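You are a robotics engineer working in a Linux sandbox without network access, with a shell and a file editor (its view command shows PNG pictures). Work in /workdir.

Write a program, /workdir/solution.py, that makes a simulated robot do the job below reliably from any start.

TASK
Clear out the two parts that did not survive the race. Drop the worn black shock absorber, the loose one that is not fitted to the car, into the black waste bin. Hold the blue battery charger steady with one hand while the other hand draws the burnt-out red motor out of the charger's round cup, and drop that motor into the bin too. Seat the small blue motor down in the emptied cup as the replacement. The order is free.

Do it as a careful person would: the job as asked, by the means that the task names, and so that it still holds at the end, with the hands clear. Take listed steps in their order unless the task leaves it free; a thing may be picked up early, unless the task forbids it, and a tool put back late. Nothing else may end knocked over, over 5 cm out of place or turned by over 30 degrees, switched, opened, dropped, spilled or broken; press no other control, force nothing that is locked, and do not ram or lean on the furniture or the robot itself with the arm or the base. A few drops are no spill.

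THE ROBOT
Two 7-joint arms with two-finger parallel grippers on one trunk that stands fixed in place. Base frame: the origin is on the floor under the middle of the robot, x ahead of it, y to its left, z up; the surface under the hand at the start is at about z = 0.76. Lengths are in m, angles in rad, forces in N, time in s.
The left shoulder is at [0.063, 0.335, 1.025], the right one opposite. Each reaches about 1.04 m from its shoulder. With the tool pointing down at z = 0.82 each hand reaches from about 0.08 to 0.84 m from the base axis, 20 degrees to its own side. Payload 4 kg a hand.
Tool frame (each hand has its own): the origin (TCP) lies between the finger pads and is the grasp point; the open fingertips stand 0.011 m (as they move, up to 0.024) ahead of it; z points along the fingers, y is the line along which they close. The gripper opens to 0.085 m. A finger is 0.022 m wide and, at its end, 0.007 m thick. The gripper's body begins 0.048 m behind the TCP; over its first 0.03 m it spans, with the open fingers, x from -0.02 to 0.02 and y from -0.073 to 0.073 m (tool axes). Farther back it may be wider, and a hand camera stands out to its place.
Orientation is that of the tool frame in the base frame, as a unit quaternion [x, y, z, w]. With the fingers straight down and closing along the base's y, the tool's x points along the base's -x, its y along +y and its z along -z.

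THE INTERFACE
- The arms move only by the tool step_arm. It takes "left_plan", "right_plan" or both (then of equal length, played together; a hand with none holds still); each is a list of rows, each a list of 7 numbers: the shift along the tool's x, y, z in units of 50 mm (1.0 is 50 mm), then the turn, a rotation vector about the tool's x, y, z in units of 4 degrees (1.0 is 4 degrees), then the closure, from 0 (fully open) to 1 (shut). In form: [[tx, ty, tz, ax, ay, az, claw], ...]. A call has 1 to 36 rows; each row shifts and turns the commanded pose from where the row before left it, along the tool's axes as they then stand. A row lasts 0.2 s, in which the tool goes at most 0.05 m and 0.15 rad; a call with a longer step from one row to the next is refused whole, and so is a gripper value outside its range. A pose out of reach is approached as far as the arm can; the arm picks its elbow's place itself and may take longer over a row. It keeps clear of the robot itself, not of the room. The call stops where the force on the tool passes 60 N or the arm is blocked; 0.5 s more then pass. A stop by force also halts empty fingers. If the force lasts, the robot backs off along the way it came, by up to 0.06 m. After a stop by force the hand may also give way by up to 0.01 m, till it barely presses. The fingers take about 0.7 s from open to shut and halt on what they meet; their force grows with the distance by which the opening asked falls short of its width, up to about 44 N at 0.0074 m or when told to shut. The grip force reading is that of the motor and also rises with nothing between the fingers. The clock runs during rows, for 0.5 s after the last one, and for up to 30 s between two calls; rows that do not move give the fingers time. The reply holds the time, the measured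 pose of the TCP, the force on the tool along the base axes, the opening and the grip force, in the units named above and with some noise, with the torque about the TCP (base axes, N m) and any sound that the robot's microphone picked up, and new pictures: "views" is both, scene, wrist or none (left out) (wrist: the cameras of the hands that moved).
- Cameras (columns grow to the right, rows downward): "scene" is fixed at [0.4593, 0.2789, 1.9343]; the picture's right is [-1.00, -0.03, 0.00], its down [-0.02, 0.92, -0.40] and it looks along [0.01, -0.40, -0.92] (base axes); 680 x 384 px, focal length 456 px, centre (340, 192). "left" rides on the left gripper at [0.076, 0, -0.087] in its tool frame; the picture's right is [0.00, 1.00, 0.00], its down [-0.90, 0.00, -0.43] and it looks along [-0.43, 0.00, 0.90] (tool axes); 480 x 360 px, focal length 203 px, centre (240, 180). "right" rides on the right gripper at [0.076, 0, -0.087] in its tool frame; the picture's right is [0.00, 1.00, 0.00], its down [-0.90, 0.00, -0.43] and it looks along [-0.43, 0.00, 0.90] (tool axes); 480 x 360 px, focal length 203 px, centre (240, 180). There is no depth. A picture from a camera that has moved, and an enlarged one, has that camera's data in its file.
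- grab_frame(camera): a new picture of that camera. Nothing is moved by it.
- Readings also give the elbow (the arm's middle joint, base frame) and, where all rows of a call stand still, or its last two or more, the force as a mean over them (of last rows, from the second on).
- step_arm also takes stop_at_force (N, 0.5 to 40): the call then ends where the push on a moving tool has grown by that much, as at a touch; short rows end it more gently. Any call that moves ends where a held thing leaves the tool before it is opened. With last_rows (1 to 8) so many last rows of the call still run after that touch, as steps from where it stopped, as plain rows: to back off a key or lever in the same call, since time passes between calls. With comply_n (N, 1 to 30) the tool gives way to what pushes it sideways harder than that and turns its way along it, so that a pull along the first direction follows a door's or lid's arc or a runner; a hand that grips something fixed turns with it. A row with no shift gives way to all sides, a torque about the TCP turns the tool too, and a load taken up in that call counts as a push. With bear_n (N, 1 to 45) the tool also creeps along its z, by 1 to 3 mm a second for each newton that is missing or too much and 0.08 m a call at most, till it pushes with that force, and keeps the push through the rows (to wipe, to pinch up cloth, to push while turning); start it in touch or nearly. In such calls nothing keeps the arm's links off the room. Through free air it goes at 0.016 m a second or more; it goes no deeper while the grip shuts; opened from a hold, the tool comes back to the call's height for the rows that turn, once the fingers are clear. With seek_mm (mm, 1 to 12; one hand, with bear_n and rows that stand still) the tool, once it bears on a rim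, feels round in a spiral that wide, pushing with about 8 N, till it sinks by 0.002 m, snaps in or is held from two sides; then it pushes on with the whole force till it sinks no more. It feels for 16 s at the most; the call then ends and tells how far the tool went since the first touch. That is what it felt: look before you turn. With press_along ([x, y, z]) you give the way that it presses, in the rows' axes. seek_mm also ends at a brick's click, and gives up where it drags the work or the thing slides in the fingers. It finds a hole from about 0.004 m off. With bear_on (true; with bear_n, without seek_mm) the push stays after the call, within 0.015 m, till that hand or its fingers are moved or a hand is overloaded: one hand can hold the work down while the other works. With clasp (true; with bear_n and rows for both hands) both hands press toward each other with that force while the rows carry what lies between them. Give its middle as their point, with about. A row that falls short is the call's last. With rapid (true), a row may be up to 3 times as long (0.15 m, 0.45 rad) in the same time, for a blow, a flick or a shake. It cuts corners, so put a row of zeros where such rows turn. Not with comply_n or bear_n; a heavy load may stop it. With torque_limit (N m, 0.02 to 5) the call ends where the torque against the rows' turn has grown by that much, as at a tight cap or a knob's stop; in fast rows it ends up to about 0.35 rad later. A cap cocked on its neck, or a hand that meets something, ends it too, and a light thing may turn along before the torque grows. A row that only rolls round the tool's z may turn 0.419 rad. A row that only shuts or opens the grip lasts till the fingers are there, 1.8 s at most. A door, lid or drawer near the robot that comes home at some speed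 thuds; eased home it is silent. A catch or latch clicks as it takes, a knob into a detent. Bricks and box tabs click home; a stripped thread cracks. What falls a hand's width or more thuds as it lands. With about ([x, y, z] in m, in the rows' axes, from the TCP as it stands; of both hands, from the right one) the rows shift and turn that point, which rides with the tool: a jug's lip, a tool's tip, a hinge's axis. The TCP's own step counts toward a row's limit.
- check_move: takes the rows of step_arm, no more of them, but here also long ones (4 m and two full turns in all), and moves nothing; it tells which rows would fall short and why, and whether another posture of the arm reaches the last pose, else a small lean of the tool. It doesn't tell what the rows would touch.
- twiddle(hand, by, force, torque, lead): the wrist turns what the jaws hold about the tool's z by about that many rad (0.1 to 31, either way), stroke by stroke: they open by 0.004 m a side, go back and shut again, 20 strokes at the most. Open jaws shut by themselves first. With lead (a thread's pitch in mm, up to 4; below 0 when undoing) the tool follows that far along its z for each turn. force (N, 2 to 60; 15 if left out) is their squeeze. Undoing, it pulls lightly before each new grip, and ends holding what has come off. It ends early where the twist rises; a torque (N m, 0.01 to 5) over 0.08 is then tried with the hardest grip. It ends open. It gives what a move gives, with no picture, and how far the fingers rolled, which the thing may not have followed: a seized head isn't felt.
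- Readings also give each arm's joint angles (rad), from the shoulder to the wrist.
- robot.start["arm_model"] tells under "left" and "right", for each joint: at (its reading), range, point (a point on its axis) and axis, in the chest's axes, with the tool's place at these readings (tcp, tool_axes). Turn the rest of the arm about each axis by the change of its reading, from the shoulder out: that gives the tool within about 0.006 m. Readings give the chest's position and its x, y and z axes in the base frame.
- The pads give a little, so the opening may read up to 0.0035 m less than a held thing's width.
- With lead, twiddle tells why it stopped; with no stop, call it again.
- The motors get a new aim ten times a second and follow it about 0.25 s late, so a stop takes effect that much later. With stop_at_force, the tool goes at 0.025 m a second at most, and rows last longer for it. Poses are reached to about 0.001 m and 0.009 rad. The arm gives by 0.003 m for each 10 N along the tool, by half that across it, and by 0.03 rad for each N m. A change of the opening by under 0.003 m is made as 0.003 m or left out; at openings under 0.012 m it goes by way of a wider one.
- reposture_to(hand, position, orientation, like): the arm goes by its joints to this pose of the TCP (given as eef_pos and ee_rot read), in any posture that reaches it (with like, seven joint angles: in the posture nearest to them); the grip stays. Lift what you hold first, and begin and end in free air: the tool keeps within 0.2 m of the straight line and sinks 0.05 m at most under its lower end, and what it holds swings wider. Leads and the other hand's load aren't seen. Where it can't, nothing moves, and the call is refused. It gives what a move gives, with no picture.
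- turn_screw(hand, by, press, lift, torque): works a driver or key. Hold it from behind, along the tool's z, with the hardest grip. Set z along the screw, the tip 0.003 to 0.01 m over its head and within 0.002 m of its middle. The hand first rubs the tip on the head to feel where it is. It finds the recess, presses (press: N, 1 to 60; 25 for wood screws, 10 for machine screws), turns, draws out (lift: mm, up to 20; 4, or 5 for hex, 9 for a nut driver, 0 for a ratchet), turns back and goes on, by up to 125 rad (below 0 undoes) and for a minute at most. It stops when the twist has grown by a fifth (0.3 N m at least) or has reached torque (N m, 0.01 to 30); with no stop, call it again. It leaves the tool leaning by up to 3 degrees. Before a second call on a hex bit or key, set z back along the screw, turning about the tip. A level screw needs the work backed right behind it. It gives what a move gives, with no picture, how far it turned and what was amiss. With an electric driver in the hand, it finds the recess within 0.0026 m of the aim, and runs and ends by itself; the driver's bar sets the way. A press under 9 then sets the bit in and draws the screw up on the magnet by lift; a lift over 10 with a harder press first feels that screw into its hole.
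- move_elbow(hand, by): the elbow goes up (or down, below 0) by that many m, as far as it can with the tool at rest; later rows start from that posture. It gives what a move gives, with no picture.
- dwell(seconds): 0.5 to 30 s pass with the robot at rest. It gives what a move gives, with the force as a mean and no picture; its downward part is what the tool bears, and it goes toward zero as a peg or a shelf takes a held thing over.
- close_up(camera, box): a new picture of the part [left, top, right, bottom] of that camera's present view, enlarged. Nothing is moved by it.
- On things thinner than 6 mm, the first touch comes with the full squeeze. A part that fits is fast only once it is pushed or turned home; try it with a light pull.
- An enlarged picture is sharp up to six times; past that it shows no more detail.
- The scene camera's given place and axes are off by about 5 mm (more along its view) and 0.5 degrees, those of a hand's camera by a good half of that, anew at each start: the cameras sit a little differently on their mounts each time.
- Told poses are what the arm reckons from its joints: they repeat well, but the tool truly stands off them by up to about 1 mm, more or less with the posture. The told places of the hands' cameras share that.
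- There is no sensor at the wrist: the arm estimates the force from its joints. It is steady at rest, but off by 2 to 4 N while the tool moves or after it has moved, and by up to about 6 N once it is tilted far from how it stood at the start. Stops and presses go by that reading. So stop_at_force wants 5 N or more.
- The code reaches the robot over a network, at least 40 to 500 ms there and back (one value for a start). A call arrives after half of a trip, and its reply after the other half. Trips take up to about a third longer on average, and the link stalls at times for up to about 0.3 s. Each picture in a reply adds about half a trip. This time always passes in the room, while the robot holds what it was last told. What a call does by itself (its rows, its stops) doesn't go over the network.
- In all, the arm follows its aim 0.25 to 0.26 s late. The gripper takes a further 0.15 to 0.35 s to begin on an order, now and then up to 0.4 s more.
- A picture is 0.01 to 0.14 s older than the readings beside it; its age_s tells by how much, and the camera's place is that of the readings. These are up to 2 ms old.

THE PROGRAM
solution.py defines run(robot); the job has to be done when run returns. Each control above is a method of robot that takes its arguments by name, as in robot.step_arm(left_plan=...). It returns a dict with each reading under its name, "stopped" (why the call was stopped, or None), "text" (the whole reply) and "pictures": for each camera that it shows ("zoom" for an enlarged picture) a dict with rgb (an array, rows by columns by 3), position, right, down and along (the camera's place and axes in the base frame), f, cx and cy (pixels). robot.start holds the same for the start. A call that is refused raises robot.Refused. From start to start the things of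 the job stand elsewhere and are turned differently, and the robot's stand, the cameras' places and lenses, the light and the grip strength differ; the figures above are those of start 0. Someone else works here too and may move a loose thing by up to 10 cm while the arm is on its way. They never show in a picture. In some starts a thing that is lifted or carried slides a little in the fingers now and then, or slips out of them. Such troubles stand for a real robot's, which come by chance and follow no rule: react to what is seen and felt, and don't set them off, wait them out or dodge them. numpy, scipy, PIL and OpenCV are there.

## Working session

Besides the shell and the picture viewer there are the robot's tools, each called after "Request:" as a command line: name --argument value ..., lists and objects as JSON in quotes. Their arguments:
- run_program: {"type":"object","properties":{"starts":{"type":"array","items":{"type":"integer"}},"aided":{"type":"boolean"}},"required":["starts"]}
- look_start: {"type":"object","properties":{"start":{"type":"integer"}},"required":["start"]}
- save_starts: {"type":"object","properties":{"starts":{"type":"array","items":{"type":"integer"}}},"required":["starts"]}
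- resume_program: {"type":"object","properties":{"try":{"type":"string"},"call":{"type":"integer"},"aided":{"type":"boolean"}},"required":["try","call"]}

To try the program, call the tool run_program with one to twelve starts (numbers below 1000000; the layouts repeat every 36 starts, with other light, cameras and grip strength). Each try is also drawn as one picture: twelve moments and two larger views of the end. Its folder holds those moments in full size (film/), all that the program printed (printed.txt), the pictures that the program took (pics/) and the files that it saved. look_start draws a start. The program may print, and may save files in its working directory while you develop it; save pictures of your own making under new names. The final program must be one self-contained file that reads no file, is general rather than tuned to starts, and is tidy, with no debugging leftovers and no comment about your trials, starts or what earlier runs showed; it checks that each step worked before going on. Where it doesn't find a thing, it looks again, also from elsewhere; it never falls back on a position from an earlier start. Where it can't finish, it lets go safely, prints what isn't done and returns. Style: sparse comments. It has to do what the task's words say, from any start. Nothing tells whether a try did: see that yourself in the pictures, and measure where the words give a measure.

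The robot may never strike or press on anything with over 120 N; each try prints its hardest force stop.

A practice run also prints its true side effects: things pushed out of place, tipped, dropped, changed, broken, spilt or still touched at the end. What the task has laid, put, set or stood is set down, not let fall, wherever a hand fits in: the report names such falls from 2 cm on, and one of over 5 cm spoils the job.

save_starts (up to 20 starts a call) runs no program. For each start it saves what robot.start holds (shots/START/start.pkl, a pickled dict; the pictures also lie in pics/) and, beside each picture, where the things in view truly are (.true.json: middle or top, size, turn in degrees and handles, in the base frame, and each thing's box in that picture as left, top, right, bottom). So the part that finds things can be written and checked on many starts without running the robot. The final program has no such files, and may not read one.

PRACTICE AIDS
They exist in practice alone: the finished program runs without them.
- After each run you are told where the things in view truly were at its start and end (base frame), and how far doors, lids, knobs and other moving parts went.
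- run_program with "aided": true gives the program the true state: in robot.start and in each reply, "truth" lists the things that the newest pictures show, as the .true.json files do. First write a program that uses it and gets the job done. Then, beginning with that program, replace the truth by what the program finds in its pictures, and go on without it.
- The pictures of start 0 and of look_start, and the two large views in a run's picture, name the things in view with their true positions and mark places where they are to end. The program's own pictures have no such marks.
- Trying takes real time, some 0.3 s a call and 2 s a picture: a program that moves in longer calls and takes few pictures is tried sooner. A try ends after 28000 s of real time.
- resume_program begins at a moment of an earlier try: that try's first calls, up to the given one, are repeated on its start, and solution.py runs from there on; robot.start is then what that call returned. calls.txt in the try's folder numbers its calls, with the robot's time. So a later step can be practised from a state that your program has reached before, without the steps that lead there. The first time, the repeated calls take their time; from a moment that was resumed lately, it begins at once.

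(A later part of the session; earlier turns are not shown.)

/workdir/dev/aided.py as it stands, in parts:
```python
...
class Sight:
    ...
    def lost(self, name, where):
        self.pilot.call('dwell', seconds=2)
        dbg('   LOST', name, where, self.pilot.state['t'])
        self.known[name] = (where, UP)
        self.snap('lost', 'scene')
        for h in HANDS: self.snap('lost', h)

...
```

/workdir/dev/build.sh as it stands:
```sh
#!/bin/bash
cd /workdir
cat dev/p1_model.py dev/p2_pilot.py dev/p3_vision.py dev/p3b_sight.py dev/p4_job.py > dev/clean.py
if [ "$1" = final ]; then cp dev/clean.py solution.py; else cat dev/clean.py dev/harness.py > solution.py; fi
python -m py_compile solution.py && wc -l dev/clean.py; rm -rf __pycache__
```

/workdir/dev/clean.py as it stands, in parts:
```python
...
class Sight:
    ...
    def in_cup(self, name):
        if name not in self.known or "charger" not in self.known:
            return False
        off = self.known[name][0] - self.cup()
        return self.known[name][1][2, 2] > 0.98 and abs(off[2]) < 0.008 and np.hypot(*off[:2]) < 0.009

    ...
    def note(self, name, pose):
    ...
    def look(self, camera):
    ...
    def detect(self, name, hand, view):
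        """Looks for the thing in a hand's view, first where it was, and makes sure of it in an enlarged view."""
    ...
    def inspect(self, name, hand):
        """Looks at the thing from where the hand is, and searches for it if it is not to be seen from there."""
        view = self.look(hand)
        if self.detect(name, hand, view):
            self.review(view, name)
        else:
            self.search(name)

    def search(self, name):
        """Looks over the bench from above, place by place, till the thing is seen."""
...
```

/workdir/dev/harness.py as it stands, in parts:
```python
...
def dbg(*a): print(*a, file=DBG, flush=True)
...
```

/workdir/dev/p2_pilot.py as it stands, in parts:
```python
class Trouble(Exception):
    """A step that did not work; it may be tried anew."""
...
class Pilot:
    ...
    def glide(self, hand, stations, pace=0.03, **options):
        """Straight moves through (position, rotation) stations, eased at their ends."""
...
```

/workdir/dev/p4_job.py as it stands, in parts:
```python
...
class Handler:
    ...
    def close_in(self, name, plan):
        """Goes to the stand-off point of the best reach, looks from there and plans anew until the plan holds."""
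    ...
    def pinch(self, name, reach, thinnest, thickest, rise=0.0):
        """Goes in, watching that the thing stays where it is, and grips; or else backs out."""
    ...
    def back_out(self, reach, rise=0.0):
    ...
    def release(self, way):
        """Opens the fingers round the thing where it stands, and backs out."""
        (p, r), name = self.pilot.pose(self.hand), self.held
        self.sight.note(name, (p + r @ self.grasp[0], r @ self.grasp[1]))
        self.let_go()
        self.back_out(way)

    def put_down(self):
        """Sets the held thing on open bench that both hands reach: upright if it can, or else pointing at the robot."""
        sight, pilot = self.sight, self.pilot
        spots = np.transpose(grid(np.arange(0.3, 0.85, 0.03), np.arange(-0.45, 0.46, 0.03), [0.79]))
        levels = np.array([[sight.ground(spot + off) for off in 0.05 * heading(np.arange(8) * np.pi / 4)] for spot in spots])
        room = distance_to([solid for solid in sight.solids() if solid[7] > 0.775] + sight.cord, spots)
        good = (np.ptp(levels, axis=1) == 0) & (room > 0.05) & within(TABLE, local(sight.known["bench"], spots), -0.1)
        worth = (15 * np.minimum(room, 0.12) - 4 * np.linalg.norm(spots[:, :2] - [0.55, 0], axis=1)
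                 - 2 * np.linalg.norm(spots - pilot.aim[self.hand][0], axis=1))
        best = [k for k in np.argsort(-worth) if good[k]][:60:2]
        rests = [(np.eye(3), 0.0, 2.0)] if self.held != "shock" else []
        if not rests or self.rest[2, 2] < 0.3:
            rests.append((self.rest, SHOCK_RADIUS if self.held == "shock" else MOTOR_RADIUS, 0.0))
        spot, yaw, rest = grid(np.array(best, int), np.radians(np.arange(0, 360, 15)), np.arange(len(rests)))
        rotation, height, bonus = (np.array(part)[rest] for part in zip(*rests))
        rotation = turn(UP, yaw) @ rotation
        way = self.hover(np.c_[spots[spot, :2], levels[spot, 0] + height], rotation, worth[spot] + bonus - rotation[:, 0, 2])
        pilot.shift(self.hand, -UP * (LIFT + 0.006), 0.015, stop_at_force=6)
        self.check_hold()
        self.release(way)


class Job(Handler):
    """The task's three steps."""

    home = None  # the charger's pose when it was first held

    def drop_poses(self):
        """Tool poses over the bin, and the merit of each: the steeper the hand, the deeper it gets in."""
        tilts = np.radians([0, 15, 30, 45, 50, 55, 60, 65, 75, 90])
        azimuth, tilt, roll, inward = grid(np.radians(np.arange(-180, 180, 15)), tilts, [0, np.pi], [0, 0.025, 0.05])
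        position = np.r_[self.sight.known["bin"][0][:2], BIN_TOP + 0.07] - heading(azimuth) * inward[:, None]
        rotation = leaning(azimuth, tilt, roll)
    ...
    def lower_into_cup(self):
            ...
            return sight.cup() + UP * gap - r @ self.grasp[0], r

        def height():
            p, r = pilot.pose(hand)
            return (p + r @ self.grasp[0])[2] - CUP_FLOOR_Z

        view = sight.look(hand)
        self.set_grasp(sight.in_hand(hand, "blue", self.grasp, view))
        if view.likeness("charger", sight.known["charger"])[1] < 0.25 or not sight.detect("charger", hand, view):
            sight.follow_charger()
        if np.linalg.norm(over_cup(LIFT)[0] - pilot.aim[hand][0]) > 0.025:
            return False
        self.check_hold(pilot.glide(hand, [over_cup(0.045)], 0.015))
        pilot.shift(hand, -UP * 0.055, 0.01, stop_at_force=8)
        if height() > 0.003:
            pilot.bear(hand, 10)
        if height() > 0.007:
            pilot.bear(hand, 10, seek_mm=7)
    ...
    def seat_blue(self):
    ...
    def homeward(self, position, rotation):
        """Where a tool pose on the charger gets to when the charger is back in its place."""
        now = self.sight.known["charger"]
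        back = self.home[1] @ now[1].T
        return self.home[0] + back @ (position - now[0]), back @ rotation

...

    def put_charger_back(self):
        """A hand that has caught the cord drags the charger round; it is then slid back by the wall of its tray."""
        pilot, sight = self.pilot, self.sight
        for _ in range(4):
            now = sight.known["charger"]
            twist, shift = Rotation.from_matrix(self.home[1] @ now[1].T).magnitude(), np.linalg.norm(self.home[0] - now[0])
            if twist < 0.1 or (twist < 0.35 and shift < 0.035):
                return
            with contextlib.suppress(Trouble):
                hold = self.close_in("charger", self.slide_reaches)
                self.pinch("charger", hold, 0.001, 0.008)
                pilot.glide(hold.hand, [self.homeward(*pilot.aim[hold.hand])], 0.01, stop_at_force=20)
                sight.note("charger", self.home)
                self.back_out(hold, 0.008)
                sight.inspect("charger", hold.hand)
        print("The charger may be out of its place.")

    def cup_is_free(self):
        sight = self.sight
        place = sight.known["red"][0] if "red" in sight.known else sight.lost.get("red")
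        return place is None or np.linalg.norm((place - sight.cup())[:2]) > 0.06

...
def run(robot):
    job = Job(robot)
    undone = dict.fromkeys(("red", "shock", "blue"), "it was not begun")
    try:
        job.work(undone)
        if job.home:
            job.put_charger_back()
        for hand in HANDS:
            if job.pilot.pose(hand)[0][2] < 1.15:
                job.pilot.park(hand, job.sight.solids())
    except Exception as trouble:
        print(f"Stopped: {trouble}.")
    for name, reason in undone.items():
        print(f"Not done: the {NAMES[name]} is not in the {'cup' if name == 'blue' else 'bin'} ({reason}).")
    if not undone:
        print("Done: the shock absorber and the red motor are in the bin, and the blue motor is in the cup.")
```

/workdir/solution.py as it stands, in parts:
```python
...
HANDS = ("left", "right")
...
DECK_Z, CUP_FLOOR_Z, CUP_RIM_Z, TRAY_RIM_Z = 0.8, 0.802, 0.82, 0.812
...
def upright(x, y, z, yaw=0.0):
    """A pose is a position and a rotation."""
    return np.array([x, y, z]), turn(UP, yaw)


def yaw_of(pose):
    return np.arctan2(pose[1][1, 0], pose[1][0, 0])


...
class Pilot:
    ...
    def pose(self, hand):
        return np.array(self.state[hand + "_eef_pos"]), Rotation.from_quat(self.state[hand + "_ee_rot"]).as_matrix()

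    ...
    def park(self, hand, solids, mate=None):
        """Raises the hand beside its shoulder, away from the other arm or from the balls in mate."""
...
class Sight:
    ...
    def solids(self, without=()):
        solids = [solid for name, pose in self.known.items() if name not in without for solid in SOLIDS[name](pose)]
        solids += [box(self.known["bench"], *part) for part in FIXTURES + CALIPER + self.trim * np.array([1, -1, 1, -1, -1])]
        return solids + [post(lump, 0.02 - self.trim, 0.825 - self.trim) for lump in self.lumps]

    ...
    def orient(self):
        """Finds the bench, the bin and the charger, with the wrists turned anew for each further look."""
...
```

```bash
cd /workdir; cat dev/p3b_sight.py
```

```text
def disc(size):
    return cv2.getStructuringElement(cv2.MORPH_ELLIPSE, (size, size))


def thinned(spots):
    """The highest of the spots in each square of a coarse grid."""
    spots = spots[np.argsort(-spots[:, 2], kind="stable")]
    return spots[np.unique(spots[:, :2] // 0.012, axis=0, return_index=True)[1]]


def strands(spots):
    """Posts for those of the spots that hang together in long pieces."""
    spots = thinned(spots)
    piece = connected_components(np.linalg.norm(spots[:, None, :2] - spots[:, :2], axis=2) < 0.03)[1]
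    return [post(spot, 0.004, spot[2] + 0.006) for spot in spots[np.bincount(piece)[piece] > 8]]


class Sight:
    """Keeps track of where the things are."""

    SURE = {"bin": 0.45, "charger": 0.24, "red": 0.45, "blue": 0.45, "shock": 0.42}
    CELLS = np.dstack(np.meshgrid(np.arange(0.1, 1.15, 0.004), np.arange(-0.8, 0.8, 0.004), [0.795]))
    SPACE = np.stack(grid(np.arange(0.1, 1.15, 0.005), np.arange(-0.8, 0.8, 0.005), 0.768 + 0.008 * np.arange(13)),
                     -1, dtype=np.float32).reshape(320, -1, 3)

    def __init__(self, pilot):
        self.pilot, self.known = pilot, {}
        self.lost = {"shock": None, "blue": None}  # things to be found, and where they last were
        self.glimpsed = set()  # things seen only in passing
        self.white, self.mount = {}, {}
        self.dark, self.lumps = np.zeros(self.CELLS.shape[:2], bool), np.empty((0, 3))
        self.line, self.air = np.zeros((2, *self.SPACE.shape[:2]), bool)
        self.cord, self.lying_cord = [], []
        self.trim = 0.0  # how much of the allowance round the bench's other things is given up

    def solids(self, without=()):
        solids = [solid for name, pose in self.known.items() if name not in without for solid in SOLIDS[name](pose)]
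        solids += [box(self.known["bench"], *part) for part in FIXTURES + CALIPER + self.trim * np.array([1, -1, 1, -1, -1])]
        return solids + [post(lump, 0.02 - self.trim, 0.825 - self.trim) for lump in self.lumps]

    def ground(self, point):
        if "charger" in self.known and within(DECK, local(self.known["charger"], point)):
            return DECK_Z
        xy = local(board_of(self.known["bench"]), point)
        return BOARD_Z if within(BOARD, xy) else PLATE_Z if within(PLATE, xy) else TABLE_Z

    def cup(self):
        return np.r_[placed(self.known["charger"], CUP), CUP_FLOOR_Z]

    def in_cup(self, name):
        if name not in self.known or "charger" not in self.known:
            return False
        off = self.known[name][0] - self.cup()
        return self.known[name][1][2, 2] > 0.98 and abs(off[2]) < 0.008 and np.hypot(*off[:2]) < 0.009

    def in_bin(self, point, margin):
        return np.linalg.norm((point - self.known["bin"][0])[..., :2], axis=-1) < BIN_RADIUS - margin

    def board_edge(self):
        """If the shock absorber lies too close along the pit board for a finger: the way out from that edge,
        and the shift along it that gets it past the board's free corner."""
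        (middle, rotation), board = self.known["shock"], board_of(self.known["bench"])
        xy = local(board, middle)
        off = np.abs(xy) - BOARD[1::2]
        k = np.argmax(off)
        out, sense = board[1][:, k] * np.sign(xy[k]), -1 if k else 1
        if middle[2] > BOARD_Z + 0.003 or off[k] > 0.026 or abs(out @ rotation[:, 2]) > 0.5:
            return None
        return out, board[1][:, 1 - k] * (sense * (BOARD[1::2][1 - k] + 0.037) - xy[1 - k])

    def note(self, name, pose):
        riders = [motor for motor in ("red", "blue") if name == "charger" and self.in_cup(motor)]
        if name == "charger" and name in self.known and np.linalg.norm(pose[0] - self.known[name][0]) > 0.025:
            self.line[:] = self.air[:] = False
        self.known[name] = pose
        self.lost.pop(name, None)
        self.glimpsed.discard(name)
        for motor in riders:
            self.known[motor] = upright(*self.cup())

    def view(self, camera, picture, load=True):
        pilot = self.pilot
        bodies = [pilot.arms[h].body(pilot.joints(h), pilot.balls(h) if load else hand_balls(pilot.width(h))) for h in HANDS]
        if camera in self.mount:
            picture = {**picture, "position": picture["position"] + pilot.pose(camera)[1] @ self.mount[camera]}
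        view = View(picture, self.white.get(camera), np.vstack([body[0][0] for body in bodies]),
                    np.concatenate([body[1] for body in bodies]) * 1.1 + 0.001)
        self.white[camera] = view.white
        return view

    def look(self, camera):
        picture = self.pilot.call("grab_frame", camera=camera)["pictures"][camera]
        if camera in HANDS and camera not in self.mount:
            self.mount[camera] = mount_error(self.view(camera, picture), self.pilot.pose(camera), self.pilot.width(camera))
        view, bench = self.view(camera, picture), self.known.get("bench")
        if bench:
            self.known["bench"] = bench[0] + view.bench_error(bench), bench[1]
        return view

    def zoom(self, camera, view, name, pose, load=True):
        """An enlarged view of the thing."""
        pixels = np.clip(np.vstack([outline[2] for outline in view.outlines(name, pose)]), 0, view.size)
        share = np.clip(np.max((np.ptp(pixels, axis=0) * 1.1 + 30) / view.size), 0.25, 1)
        corner = np.clip((pixels.min(0) + pixels.max(0) - share * view.size) / 2, 0, (1 - share) * view.size)
        frame = [int(v) for v in (*corner, *(corner + share * view.size))]
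        return self.view(camera, self.pilot.call("close_up", camera=camera, box=frame)["pictures"]["zoom"], load)

    def orient(self):
        """Finds the bench, the bin and the charger, with the wrists turned anew for each further look."""
        pilot, views = self.pilot, []
        for roll in (0, 1.2, -2.4):
            for hand in HANDS if roll else ():
                pilot.glide(hand, [(pilot.aim[hand][0], pilot.aim[hand][1] @ turn(UP, roll))])
            views += [self.look(camera) for camera in ("scene", *HANDS)]
            (best, rough), (second, _) = overlay(views, "bench", TABLE_Z, 0.77, 0.01, np.radians(np.arange(0, 360, 5)), 2)
            yaws = yaw_of(rough) + np.radians(np.arange(-3, 4))
            self.known["bench"] = overlay(views, "bench", TABLE_Z, 0.77, 0.004, yaws, 1)[0][1]
            for name in ("bin", "charger"):
                score, pose = self.candidates(views, name)[0]
                if score > self.SURE[name]:
                    self.known[name] = pose
            if best > 1.1 * second and len(self.known) == 3:
                break
        if best <= 1.1 * second or "bin" not in self.known:
            raise Trouble("the bench and the bin cannot be made out")
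        for view in views:
            self.note_clutter(view)

    def may_lie(self, view, point):
        """Whether the view could show a loose thing here, rather than something of like colour on the bench."""
        xy, tall = local(self.known["bench"], point), [box(self.known["bench"], *part) for part in FIXTURES + CALIPER]
        line = point + UP * 0.01 + unit(view.eye - point) * np.arange(0.01, 0.25, 0.015)[:, None]
        return within(TABLE, xy, 0.02) and distance_to(tall, line).min() > -0.008

    def candidates(self, views, name):
        """Likenesses and poses of the thing in the pictures, the best first."""
        if name == "bin":
            poses = overlay(views, name, TABLE_Z, 0.98, 0.01, np.zeros(1))
            return best_first(polish(views, name, pose, 0.02) for _, pose in poses)
        if name == "charger":
            poses = overlay(views, name, DECK_Z, DECK_Z, 0.005, np.radians(np.arange(0, 360, 10)), 4)
            return best_first(polish(views, name, pose, 0.008, 0.1) for _, pose in poses)
        found = []
        for view in views:
            for pixel in view.blobs(LOOKS[name][0][0], BOARD_Z):
                levels = [level for level in (TABLE_Z, BOARD_Z, DECK_Z) if self.may_lie(view, view.on_level(pixel, level + 0.01))]
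                poses = [(view.on_level(pixel, level + height) - r @ middle_of(name), r)
                         for level in levels for r, height in rests(name, level)
                         if abs(self.ground(view.on_level(pixel, level + height)) - level) < 0.007]
                poses = best_first((likeness([view], name, pose), pose) for pose in poses)
                if poses and poses[0][0] > -0.15:
                    poses = best_first(polish([view], name, pose, 0.003, 0.15, (1,)) for _, pose in poses[:12])
                    found.append(best_first(polish([view], name, pose, 0.002, 0.08) for _, pose in poses[:3])[0])
        return best_first(found)

    def settle(self, view, name, pose):
        """Fits the thing to the picture's edges, and then to the surface that it stands or lies on."""
        if name == "charger":
            base, rotation = view.fit(name, pose, [0.01, 0.01, 0.0015, 0, 0, 0.05])
            return np.r_[base[:2], DECK_Z], rotation
        free = view.fit(name, pose, [0.01, 0.01, 0.008, 0.15, 0.15, 0.15])
        middle, axis = free[0] + free[1] @ middle_of(name), free[1][:, 2]
        if axis[2] > 0.975:
            rotation, height, swing = np.eye(3), middle_of(name)[2], 0
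        elif abs(axis[2]) < (0.35 if name == "shock" else 0.2):
            rotation, height, swing = pointing(unit(axis * [1, 1, 0])), SHOCK_RADIUS if name == "shock" else MOTOR_RADIUS, 0.1
        else:
            return free
        length = np.outer((-0.018, 0, 0.018), rotation[:, 2])
        around = middle + 0.005 * heading(np.arange(8) * np.pi / 4)
        levels = np.array([max(map(self.ground, place + length)) for place in around])
        misses = middle[2] + 0.002 - height - levels
        if np.abs(misses).min() > (0.006 + 0.02 * np.linalg.norm(view.eye - middle) if swing else 0.025):
            return free
        middle = view.on_level(view.project(middle), levels[np.argmin(np.abs(misses))] + height)
        return view.fit(name, (middle - rotation @ middle_of(name), rotation), [0.005, 0.005, 0, 0, 0, swing], reach=0.003)

    def in_sight(self, view, name):
        pose = self.known[name]
        middle = pose[0] + pose[1] @ middle_of(name) * [1, 1, 0] + UP * 0.02
        line = middle + (view.eye - middle) * np.linspace(0.1, 1, 15)[:, None]
        return view.likeness(name, pose)[1] > 0.75 and distance_to(self.solids((name,)), line).min() > 0.01

    def forget(self, name):
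        if name in self.known and name not in ("bin", "charger"):
            self.lost[name] = self.known.pop(name)[0]

    def detect(self, name, hand, view):
        """Looks for the thing in a hand's view, first where it was, and makes sure of it in an enlarged view."""
        def guesses():
            if name in self.known:
                yield self.near_known(view, name)
            yield from self.candidates([view], name)[:3]

        for score, pose in guesses():
            if score > 0.5 * self.SURE[name]:
                near = self.zoom(hand, view, name, pose)
                tries = [(0, pose)] + ([] if name == "charger" else self.candidates([near], name)[:1])
                fits = [(rough, self.settle(near, name, guess)) for rough, guess in tries]
                fits = [(likeness([near], name, fit), rough, fit) for rough, fit in fits]
                score, pose = max(max(fit[:2]) for fit in fits), best_first(fits)[0][2]
            if score > self.SURE[name]:
                self.note(name, pose)
                return True
        return False

    def near_known(self, view, name):
        return polish([view], name, self.known[name], 0.004, 0.05)

    def has_moved(self, name, hand):
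        view = self.look(hand)
        score, pose = self.near_known(view, name)
        return view.likeness(name, self.known[name])[1] > 0.4 and (
            score < 0.3 * self.SURE[name] or np.linalg.norm(pose[0] - self.known[name][0]) > 0.012)

    def review(self, view, but):
        """Takes note of what else the view shows: things that have moved, and clutter."""
        for name in [name for name in ("charger", "red", "blue", "shock") if name != but]:
            gone = name in self.known and self.in_sight(view, name) and self.near_known(view, name)[0] < 0.1
            if gone:
                self.forget(name)
            if gone or name in self.lost:
                score, pose = next(iter(self.candidates([view], name)), (0, None))
                if score > self.SURE[name]:
                    self.note(name, pose)
                    self.glimpsed.add(name)
        self.note_clutter(view)

    def note_clutter(self, view):
        """Maps dark things on the open bench: thick ones like the charger's plug, and thin ones like its cord."""
        bench, light = self.known["bench"], view.colour.max(2)
        solids = [solid for name, pose in self.known.items() if name != "bench" for solid in SOLIDS[name](pose)]
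        solids += [box(bench, *fixture[:4], max(fixture[4], 0.81)) for fixture in FIXTURES]
        free = cv2.erode(view.free, np.ones((9, 9)), borderValue=0)
        free[int(0.62 * len(free)):] *= view.eye[2] > 1.6
        pixels = view.project(self.CELLS)
        now = sample(light, pixels) < np.where(self.dark, 0.58, 0.48)
        news = (now != self.dark) & (sample(free, pixels) > 0.9) & (unit(view.eye - self.CELLS)[..., 2] > 0.72)
        news[news] = self.over_open_bench(view, self.CELLS[news], solids)
        self.dark[news] = now[news]
        spots = thinned(self.CELLS[cv2.erode(np.uint8(self.dark), disc(7)) > 0])
        shade = distance_to([box(bench, *FIXTURES[0])], spots) < 0.09  # the cabinet's shade is as dark
        self.lumps = spots[(distance_to(solids, spots) > 0.015) & ~shade]
        if view.eye[2] < TABLE_Z + 0.48:
            self.note_cord(view, light, free, solids + [box(bench, *part) for part in CALIPER])

    def note_cord(self, view, light, free, solids):
        """The cord may arch high over the bench: it is wherever one view shows a thin dark line and none shows air."""
        size = 2 * int(view.f * 0.005 / max(view.eye[2] - 0.8, 0.1)) + 1
        contrast = light / cv2.morphologyEx(light, cv2.MORPH_CLOSE, disc(2 * size + 3)).clip(0.3)
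        pixels = view.project(self.SPACE)
        light, contrast = (sample(cv2.erode(picture, disc(size)), pixels) for picture in (light, contrast))
        shown = sample(free, pixels) > 0.9
        self.air |= shown & (light > 0.55) & (contrast > 0.72)
        news = shown & (light < 0.48) & (contrast < 0.6) & ~self.air & ~self.line & (unit(view.eye - self.SPACE)[..., 2] > 0.6)
        self.line[news] = self.over_open_bench(view, self.SPACE[news], solids, 0.014)
        spots = self.SPACE[self.line & ~self.air]
        spots = spots[distance_to(solids, spots) > 0.012]
        self.cord, self.lying_cord = strands(spots), strands(spots[spots[:, 2] < 0.78])

    def over_open_bench(self, view, points, solids, seam=0.0):
        """Whether the points are seen against bare bench, that far from the pit board's dark edge."""
        bench = self.known["bench"]
        feet = view.eye + (points - view.eye) * (view.eye[2] - 0.766) / (view.eye[2] - points[:, 2:])
        lines = feet[:, None] + (view.eye - feet)[:, None] * np.linspace(0, 1, 20)[:, None] ** 2
        xy = local(board_of(bench), feet)
        return (within(TABLE, local(bench, feet), -0.02) & ~within(PLATE, xy, 0.025)
                & (within(BOARD, xy, -seam) | ~within(BOARD, xy, seam)) & (distance_to(solids, lines).min(1) > 0.008))

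    def inspect(self, name, hand):
        """Looks at the thing from where the hand is, and searches for it if it is not to be seen from there."""
        view = self.look(hand)
        if self.detect(name, hand, view):
            self.review(view, name)
        else:
            self.search(name)

    def search(self, name):
        """Looks over the bench from above, place by place, till the thing is seen."""
        self.forget(name)
        bench = self.known["bench"]
        places = placed(bench, [(-0.05, -0.05), (0.0, 0.1), (-0.3, 0.0), (-0.55, 0.05), (-0.3, 0.33), (-0.55, 0.35),
                                (-0.18, -0.3), (-0.42, -0.25), (-0.62, -0.2), (-0.5, -0.5), (-0.15, -0.52)])
        hints, last = [], self.known[name][0] if name in self.known else self.lost.get(name)
        if last is not None:
            places = places[np.argsort(np.linalg.norm(places - last[:2], axis=1))]
            hints = [pose[0][:2] for score, pose in self.candidates([self.look("scene")], name)[:1] if score > 0.25]
            hints.append(last[:2])
        for place in (*hints, *places):
            hand = self.look_down_on(np.r_[place, BOARD_Z + 0.02])
            if hand:
                view = self.look(hand)
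                if self.detect(name, hand, view):
                    self.review(view, name)
                    return
                self.note_clutter(view)
        raise Missing(f"the {NAMES[name]} is nowhere to be seen")

    def need(self, name):
        if name not in self.known:
            self.search(name)

    def look_down_on(self, point):
        """Brings a free hand's camera over the point, and tells which; None if neither gets there."""
        pilot, solids, found = self.pilot, self.solids(), []
        azimuth, tilt, roll, distance = grid(np.radians(np.arange(0, 360, 30)), np.radians([0, 15, 30, 45, 60]),
                                             np.radians(np.arange(0, 360, 45)), [0.27, 0.35, 0.43])
        rotation = leaning(azimuth, tilt, roll)
        line = rotation @ unit(np.array([-0.2, 0, 1]))
        eye = point - line * distance[:, None]
        clear = distance_to(solids, point + (eye - point)[:, None] * np.linspace(0.3, 1, 8)[:, None]).min(1)
        merit = -5 * line[:, 2] - 5 * distance + 25 * np.minimum(clear, 0.04)
        for hand in [h for h in HANDS if h != pilot.busy and not len(pilot.load[h])]:
            q, index = pilot.arms[hand].postures(eye - rotation @ CAMERA, rotation, (0.0,))
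            if len(q):
                good = (pilot.arms[hand].slack(q) > 0.2) & (pilot.clearance(hand, q, solids) > 0.03) & (clear[index] > 0)
                score = merit[index] - 0.3 * np.linalg.norm(q - pilot.joints(hand), axis=1)
                found += [(score[k], hand, q[k]) for k in np.flatnonzero(good)]
        for _, hand, q in best_first(found)[:30:10]:
            try:
                if pilot.claw[hand] < 1:
                    pilot.grip(hand, 0)
                pilot.travel(hand, q, solids + self.cord)
            except NoWay:
                continue
            return hand
        return None

    def follow_charger(self):
        """Follows the charger in the scene camera, if it has been moved."""
        view, was = self.look("scene"), self.known["charger"]
        here, _ = polish([view], "charger", was, 0.004, shares=(1,))
        score, pose = self.candidates([view], "charger")[0]
        if (view.likeness("charger", was)[1] > 0.4 and score > max(here + 0.15, 1.3 * self.SURE["charger"])
                and 0.02 < np.linalg.norm(pose[0] - was[0]) < 0.13):
            self.note("charger", pose)

    def follow_bin(self, camera):
        """Makes sure of the bin, if the camera shows its rim; the scene camera is only good for large shifts."""
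        rim = self.look(camera).rim_near(self.known["bin"][0])
        if rim is not None and (camera in HANDS or not self.in_bin(rim, BIN_RADIUS - 0.035)):
            self.note("bin", upright(*rim[:2], TABLE_Z))
        return rim is not None

    def in_hand(self, hand, name, grasp, view):
        """The held motor's pose in the tool frame, as the hand's camera sees it now."""
        p, r = self.pilot.pose(hand)
        pose = (p + r @ grasp[0], r @ grasp[1])
        near = self.zoom(hand, view, name, pose, load=False)
        fits = []
        for tilt, slide in itertools.product((None, -0.4, -0.2, 0.0, 0.2, 0.4), (0.0, 0.009, 0.018)):
            swing = turn(r[:, 1], tilt or 0.0)
            fit = near.fit(name, (p + swing @ (pose[0] - p) - UP * slide, swing @ pose[1]),
                           [0.005, 0.001, 0.005, 0, 0 if tilt is None else 0.2, 0], r)
            support = near.likeness(name, fit)[0] + 0.2 * np.log(1 + len(near.edges(name, fit, 2)[0]))
            fits.append((support + 0.1 * (tilt is None) - 3 * slide, fit))
        fit = best_first(fits)[0][1]
        return ((fit[0] - p) @ r, r.T @ fit[1]) if near.likeness(name, fit)[0] > 0.3 else grasp
```

```bash
cd /workdir/runs; python - <<'E'
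import glob,re
for f in sorted(glob.glob('*/dbg.txt')):
    rows=[]
    for l in open(f):
        m=re.search(r'= charger pic\d+ \[(\S+) (\S+) \S+\] yaw(-?\d+)',l)
        if m: rows.append(tuple(map(float,m.groups())))
    if len(rows)>1:
        out=[]
        for a,b in zip(rows,rows[1:]):
            d=((a[0]-b[0])**2+(a[1]-b[1])**2)**.5; y=(b[2]-a[2]+180)%360-180
            if d>0.015 or abs(y)>4: out.append(f"{d*1000:.0f}mm/{y:.0f}deg")
        if out: print(f.split('/')[0],out)
E
```

```text
022_start31 ['16mm/0deg', '17mm/-2deg']
077_start890311 ['71mm/42deg']
```

```bash
cd /workdir; python - <<'E'
p='dev/p4_job.py'
s=open(p).read()
old='''            self.release(way)
            view = sight.look(way.hand)
            sight.detect("charger", way.hand, view)
            if not (sight.detect("blue", way.hand, view) and sight.in_cup("blue")):
                sight.search("blue")
        if not sight.in_cup("blue"):
            raise Trouble("the blue motor is not down in the cup")
'''
new='''            self.release(way)
            self.check_seat(way.hand)
        self.put_charger_back()

    def check_seat(self, hand):
        sight, view = self.sight, self.sight.look(hand)
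        if not sight.detect("charger", hand, view) and not sight.in_cup("blue"):
            sight.search("charger")
        if not (sight.detect("blue", hand, view) and sight.in_cup("blue")):
            sight.search("blue")
        if not sight.in_cup("blue"):
            raise Trouble("the blue motor is not down in the cup")
'''
assert old in s
s=s.replace(old,new)
old=s[s.index('    def put_charger_back(self):'):s.index('    def cup_is_free(self):')]
new='''    def charger_dragged(self):
        """Whether the charger has swung well out of its place, as when a hand has caught its cord."""
        now = self.sight.known["charger"]
        twist, shift = Rotation.from_matrix(self.home[1] @ now[1].T).magnitude(), np.linalg.norm(self.home[0] - now[0])
        return twist > 0.35 or (twist > 0.1 and shift > 0.035)

    def put_charger_back(self):
        """Slides a dragged charger back by the wall of its tray."""
        pilot, sight = self.pilot, self.sight
        for _ in range(4):
            if not self.charger_dragged():
                return
            try:
                hold = self.close_in("charger", self.slide_reaches)
                self.pinch("charger", hold, 0.001, 0.008)
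            except Trouble:
                continue
            pilot.glide(hold.hand, [self.homeward(*pilot.aim[hold.hand])], 0.01, stop_at_force=20)
            sight.note("charger", self.home)
            self.back_out(hold, 0.008)
            sight.inspect("charger", hold.hand)
            self.check_seat(hold.hand)
'''
s=s.replace(old,new)
old='''        if job.home:
            job.put_charger_back()
'''
new='''        if job.home and job.charger_dragged():
            print("The charger is out of its place.")
'''
assert old in s
s=s.replace(old,new)
s=s.replace('''        if not sight.detect("charger", hand, view) and not sight.in_cup("blue"):
            sight.search("charger")
''','''        sight.detect("charger", hand, view)
''')
open(p,'w').write(s)
E
cat dev/p2_pilot.py
```

```text
class Trouble(Exception):
    """A step that did not work; it may be tried anew."""


class NoWay(Trouble):
    """No clear move was found, and none was made."""


class Missing(Trouble):
    """A thing was searched for in vain."""


class Upset(Trouble):
    """The thing was moved, or has slipped out of the fingers."""


def other(hand):
    return HANDS[hand == "left"]


def between(p0, r0, p1, r1, shares):
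    """Poses (pose, step) at these shares of the straight way from one pose to another."""
    p0, p1 = np.broadcast_arrays(np.atleast_2d(p0), np.atleast_2d(p1))
    r0, r1 = (np.array(np.broadcast_to(r, (len(p0), 3, 3))) for r in (r0, r1))
    twist = Rotation.from_matrix(r0.transpose(0, 2, 1) @ r1).as_rotvec()[:, None] * shares[:, None]
    turned = Rotation.from_rotvec(twist.reshape(-1, 3)).as_matrix().reshape(len(p0), -1, 3, 3)
    return p0[:, None] + (p1 - p0)[:, None] * shares[:, None], r0[:, None] @ turned


def joint_line(a, b):
    return np.linspace(a, b, int(np.max(np.abs(b - a) * [1, 1, 0.8, 0.8, 0.5, 0.5, 0.2]) / 0.025) + 2)


class Pilot:
    """Moves the arms clear of the room and of each other."""

    def __init__(self, robot):
        self.robot, self.state = robot, robot.start
        chest, axes = np.array(self.state["chest position"]), np.array(self.state["chest axes"])
        self.arms = {h: Arm(robot.start["arm_model"][h], chest, axes) for h in HANDS}
        self.aim = {h: self.pose(h) for h in HANDS}
        self.claw = dict.fromkeys(HANDS, 0.0)
        self.load = {h: np.empty((0, 5)) for h in HANDS}
        self.busy = None
        self.trunk = [post(self.arms[h].points[0], 0.045, 1.0) for h in HANDS]
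        self.trunk += [post(chest[:2] - [0.08, 0], 0.05, 1.9), post(chest[:2] - [0.03, 0], 0.13, 1.9, 1.58)]
        self.random = np.random.default_rng(0)

    def pose(self, hand):
        return np.array(self.state[hand + "_eef_pos"]), Rotation.from_quat(self.state[hand + "_ee_rot"]).as_matrix()

    def joints(self, hand):
        return np.array(self.state[hand + "_joint angles"])

    def width(self, hand):
        return float(np.clip(self.state[hand + "_width"], 0, OPEN))

    def force(self, hand):
        return np.array(self.state[hand + "_force"])

    def balls(self, hand):
        return np.vstack([hand_balls(self.width(hand)), self.load[hand]])

    def body(self, hand, q=None):
        return self.arms[hand].body(self.joints(hand) if q is None else q, self.balls(hand))

    def clearance(self, hand, q, solids, balls=None, both=None):
        """Room to spare in each posture. The other arm counts when it is busy, or as told."""
        flat = np.reshape(q, (-1, 7))
        centres, radii, wanted = self.arms[hand].body(flat, self.balls(hand) if balls is None else balls)
        spare = (distance_to(solids, centres) - radii - wanted).min(1)
        spare = np.minimum(spare, (distance_to(self.trunk, centres[:, 8:]) - radii[8:]).min(1) - 0.02)
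        if self.busy == other(hand) if both is None else both:
            mate, mate_radii, _ = self.body(other(hand))
            spare = np.minimum(spare, gap_between(centres, radii, mate[0], mate_radii) - 0.012)
        return spare.reshape(np.shape(q)[:-1])

    def call(self, tool, **arguments):
        try:
            reply = getattr(self.robot, tool)(**arguments)
        except self.robot.Refused as refusal:
            raise NoWay(f"{tool} was refused: {refusal}") from None
        if "left_eef_pos" in reply:
            self.state = reply
        return reply

    def rows(self, hand, positions, rotations, **options):
        """Steps through the poses, a row each. Returns why it stopped early, if it did."""
        for first in range(0, len(positions), 36):
            (p, r), plan = self.aim[hand], []
            for p1, r1 in zip(positions[first:first + 36], rotations[first:first + 36]):
                twist = np.degrees(Rotation.from_matrix(r.T @ r1).as_rotvec()) / 4
                plan.append([float(v) for v in (*(r.T @ (p1 - p) / 0.05), *twist, self.claw[hand])])
                p, r = p1, r1
            stopped = self.call("step_arm", **{hand + "_plan": plan}, views="none", **options)["stopped"]
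            adrift = np.linalg.norm(self.pose(hand)[0] - p) > 0.003 and np.linalg.norm(self.force(hand)) < 8
            short = "short" in self.state["text"]
            self.aim[hand] = self.pose(hand) if stopped or short or adrift or "bear_n" in options else (p, r)
            if stopped:
                return stopped
        return None

    def glide(self, hand, stations, pace=0.03, **options):
        """Straight moves through (position, rotation) stations, eased at their ends."""
        positions, rotations = [], []
        for (p0, r0), (p1, r1) in itertools.pairwise([self.aim[hand], *stations]):
            length = max(np.linalg.norm(p1 - p0) / pace, Rotation.from_matrix(r0.T @ r1).magnitude() / 0.11)
            count = int(1.3 * length) + 1
            shares = np.arange(1, count + 1) / count
            p, r = between(p0, r0, p1, r1, shares - 0.3 * np.sin(2 * np.pi * shares) / (2 * np.pi))
            positions += list(p[0])
            rotations += list(r[0])
        return self.rows(hand, positions, rotations, **options)

    def shift(self, hand, by, pace=0.03, **options):
        return self.glide(hand, [(self.aim[hand][0] + by, self.aim[hand][1])], pace, **options)

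    def stay(self, hand, count=1, **options):
        return self.rows(hand, [self.aim[hand][0]] * count, [self.aim[hand][1]] * count, **options)

    def grip(self, hand, width, rise=0.0):
        self.claw[hand], (p, r) = float(1 - width / OPEN), self.aim[hand]
        positions = [p, p, p + UP * rise] if rise else [p]
        self.rows(hand, positions, [r] * len(positions))
        return self.width(hand)

    def bear(self, hand, force, count=4, **options):
        down = [float(v) for v in self.aim[hand][1].T @ -UP]
        return self.stay(hand, count, bear_n=force, press_along=down, **options)

    def route(self, hand, goal, solids, both):
        """Joint-space corners of a clear way to the goal posture, or None."""
        arm, start = self.arms[hand], self.joints(hand)
        nodes = start + (goal - start) * self.random.uniform(0, 1, (900, 1))
        nodes += self.random.normal(size=nodes.shape) * self.random.uniform(0.05, 0.7, (900, 1))
        nodes[:, 1] -= self.random.uniform(0, 0.4, 900)
        nodes = nodes[arm.slack(nodes) > 0.1]
        room = self.clearance(hand, nodes, solids, both=both)
        ends = self.clearance(hand, [start, goal], solids, both=both)
        for margin in (0.035, 0.015, 0.0):
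            corners = np.vstack([start, goal, nodes[room > margin + 0.01][:250]])
            cost = np.linalg.norm((corners[:, None] - corners) * [1, 1, 0.7, 0.7, 0.4, 0.4, 0.2], axis=2) + 0.15
            tried = {}
            for _ in range(120):
                before = dijkstra(cost, indices=1, return_predecessors=True)[1]
                if before[0] < 0:
                    break
                way = [0]
                while way[-1] != 1:
                    way.append(before[way[-1]])
                for edge in itertools.pairwise(way):
                    if edge not in tried:
                        line = joint_line(*corners[list(edge)])
                        off = np.linalg.norm(line[:, None] - corners[:2], axis=2)
                        wanted = np.minimum(margin, (ends - 0.003 + 0.04 * off).min(1))
                        tried[edge] = np.all(self.clearance(hand, line, solids, both=both) >= wanted)
                    if not tried[edge]:
                        cost[edge] = cost[edge[::-1]] = 0
                        break
                else:
                    return corners[way]
        return None

    def swing(self, hand, a, b, depth=0):
        """Goes from posture a to b by the joints, in halves where that is too wide a move for one call."""
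        p, r, _, _ = self.arms[hand].forward(np.linspace(a, b, 15))
        stray = np.linalg.norm(p - np.linspace(p[0], p[-1], 15), axis=1).max()
        if depth == 4 or (stray < 0.1 and p[:, 2].min() > min(p[0, 2], p[-1, 2]) - 0.03):
            try:
                stopped = self.call("reposture_to", hand=hand, position=p[-1].tolist(), like=b.tolist(),
                                    orientation=Rotation.from_matrix(r[-1]).as_quat().tolist())["stopped"]
            except NoWay:
                if depth == 4:
                    raise
            else:
                self.aim[hand] = self.pose(hand) if stopped else (p[-1], r[-1])
                if stopped:
                    raise Trouble(f"the {hand} arm was stopped: {stopped}")
                return
        self.swing(hand, a, (a + b) / 2, depth + 1)
        self.swing(hand, (a + b) / 2, b, depth + 1)

    def travel(self, hand, goal, solids, then=()):
        """Goes to a posture through free air; the other arm makes way for that and for the postures in then."""
        ahead = np.reshape([goal, *then], (-1, 7))
        way = None
        if self.busy == other(hand) or self.clearance(hand, ahead, solids[:0], both=True).min() > 0.05:
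            way = self.route(hand, goal, solids, True)
        if way is None and self.busy is None:
            way = self.route(hand, goal, solids, False)
            if way is not None:
                swept = np.vstack([joint_line(a, b) for a, b in itertools.pairwise(way)] + [ahead])
                self.make_way(other(hand), swept, solids)
        if way is None:
            raise NoWay(f"there is no clear way for the {hand} arm")
        for a, b in itertools.pairwise(way):
            self.swing(hand, a, b)

    def make_way(self, hand, swept, solids):
        """Parks this arm, if it is in the way of the postures that the other one is going to pass."""
        mate, radii, _ = self.body(other(hand), swept[np.linspace(0, len(swept) - 1, 24).astype(int)])
        mate = mate.reshape(-1, 3), np.tile(radii, 24)
        if gap_between(*self.body(hand)[:2], *mate)[0] < 0.04:
            self.park(hand, solids, mate)

    def park(self, hand, solids, mate=None):
        """Raises the hand beside its shoulder, away from the other arm or from the balls in mate."""
        arm, side = self.arms[hand], 1 if hand == "left" else -1
        if mate is None:
            centres, radii, _ = self.body(other(hand))
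            mate = centres[0], radii
        bearing, reach, height, spin, tilt = grid(side * np.radians(np.arange(-20, 121, 20)), [0.28, 0.38], [1.2, 1.3, 1.4],
                                                  np.radians([-120, -60, 0, 60, 120]), [0, 0.6])
        spots = arm.shoulder * [1, 1, 0] + heading(bearing) * (reach + 0.3 * tilt)[:, None] + UP * height[:, None]
        q, _ = arm.postures(spots, leaning(bearing, tilt, spin), (0.0, -0.6 * side, 0.6 * side))
        room = np.minimum(gap_between(*self.body(hand, q)[:2], *mate), self.clearance(hand, q, solids, both=True))
        merit = 20 * np.minimum(room, 0.12) - np.linalg.norm((q - self.joints(hand)) * 0.5, axis=1)
        good = np.flatnonzero((room > 0.025) & (arm.slack(q) > 0.1))
        for share in np.linspace(0.2, 0.9, 6) if len(good) else ():
            midway = self.joints(hand) + (q[good] - self.joints(hand)) * share
            merit[good] += 25 * np.minimum(self.clearance(hand, midway, solids, both=True), 0)
        for k in good[np.argsort(-merit[good])][:40:8]:
            way = self.route(hand, q[k], solids, True)
            if way is not None:
                for a, b in itertools.pairwise(way):
                    self.swing(hand, a, b)
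                return
        raise NoWay(f"the {hand} arm cannot make way")
```

```bash
cd /workdir; python - <<'E'
p='dev/p4_job.py'
s=open(p).read()
old='''        now = self.sight.known["charger"]
        twist, shift = Rotation.from_matrix(self.home[1] @ now[1].T).magnitude(), np.linalg.norm(self.home[0] - now[0])
'''
new='''        if self.home is None:
            return False
        now = self.sight.known["charger"]
        twist, shift = Rotation.from_matrix(self.home[1] @ now[1].T).magnitude(), np.linalg.norm(self.home[0] - now[0])
'''
assert old in s
s=s.replace(old,new).replace("if job.home and job.charger_dragged():","if job.charger_dragged():")
open(p,'w').write(s)
E
dev/build.sh; cat >> solution.py <<'E'
def _run(robot):
    job = Job(robot); sight = job.sight
    sight.orient(); sight.search("charger"); sight.lost.pop("shock")
    job.home = upright(0.519, 0.089, DECK_Z, np.radians(-16))
    job.seat_blue()
    print(sight.known["charger"][0].round(3), np.degrees(yaw_of(sight.known["charger"])).round(), sight.in_cup("blue"), job.charger_dragged())
    for hand in HANDS:
        if job.pilot.pose(hand)[0][2] < 1.15:
            job.pilot.park(hand, job.sight.solids())
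E
```

```text
1977 dev/clean.py
```

Request:
resume_program --try "076_start890311" --call 225 --aided true

```text
start 890311: the program ran to its end; ended at 522 s after 65 calls; force stops 0; side effects: none; picture: runs/078_start890311/film.png
truly, at the start (base frame, m): shock absorber middle [0.834, -0.078, 0.781], turned -90.0 degrees; waste bin middle [0.324, -0.195, 0.895], turned 140.0 degrees; battery charger middle [0.519, 0.089, 0.79], turned -16.0 degrees; electric motor middle [0.566, 0.053, 0.829], turned -16.0 degrees; electric motor middle [0.792, 0.198, 0.8], turned 63.0 degrees; charger motor cup top [0.566, 0.053, 0.802], turned -16.0 degrees; charger mode dial middle [0.461, 0.049, 0.81], turned to 0.0 degrees (shut 0.0, open 120.0)
truly, at the end (base frame, m): waste bin middle [0.326, -0.199, 0.895], turned 139.0 degrees; battery charger middle [0.52, 0.082, 0.79], turned -17.0 degrees; electric motor middle [0.564, 0.046, 0.829], turned 96.0 degrees; charger motor cup top [0.566, 0.045, 0.802], turned -17.0 degrees; spray bottle trigger middle [0.835, -0.522, 0.985], turned to -0.0 degrees (shut 0.0, open 20.0); oil bottle cap middle [0.755, -0.53, 0.863], turned -90.0 degrees; motor shaft middle [0.564, 0.046, 0.836], turned to 45.8 degrees (shut 0.0, open 360.0); measuring cup middle [0.67, -0.525, 0.79], turned -90.0 degrees; charger mode dial middle [0.461, 0.044, 0.81], turned to 0.0 degrees (shut 0.0, open 120.0); charger start key middle [0.509, 0.028, 0.802], slid to -0.0 (shut 0.0, open 0.002); battery charger cord middle [0.697, 0.093, 0.792]; shock oil bottle middle [0.755, -0.53, 0.814], turned -90.0 degrees; battery pack middle [0.575, -0.56, 0.771], turned -87.0 degrees; battery pack middle [0.505, -0.57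, 0.771], turned -94.0 degrees; spray bottle middle [0.872, -0.522, 0.895], turned 0.0 degrees
truly, parts that move: charger mode dial turns from 0 (shut) to 120 (open) degrees: 0 at the start, 0 to 0 on the way, 0 at the end; front right car wheel turns from 0 (shut) to 360 (open) degrees: -0 at the start, -0 to -0 on the way, -0 at the end; right steering hub turns from -18 (shut) to 18 (open) degrees: -0 at the start, -0 to -0 on the way, -0 at the end; front suspension arm turns from 0 (shut) to 6 (open) degrees: -0 at the start, -0 to -0 on the way, -0 at the end; front suspension arm turns from 0 (shut) to 6 (open) degrees: -0 at the start, -0 to -0 on the way, -0 at the end; front left car wheel turns from 0 (shut) to 360 (open) degrees: -0 at the start, -0 to -0 on the way, -0 at the end; charger start key slides from 0 (shut) to 2 (open) mm: -0 at the start, -0 to -0 on the way, -0 at the end; front suspension arm turns from 0 (shut) to 6 (open) degrees: -0 at the start, -0 to -0 on the way, -0 at the end
[0.521 0.082 0.8  ] -17.0 True False
```

```bash
cd /workdir; dev/build.sh final; cmp solution.py dev/clean.py && echo same; cp solution.py dev/final_079.py; python -m pyflakes solution.py 2>/dev/null; ls runs | sed 's/.*start//' | sort -n | uniq > /tmp/used.txt; for s in 828002 834233 840464 846695 852926 859157 865388 871619 877850 884081 890312 896543; do grep -qx $s /tmp/used.txt && echo used $s; echo -n "$((s%36)) "; done
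```

```text
1977 dev/clean.py
same
2 5 8 11 14 17 20 23 26 29 32 35 
```

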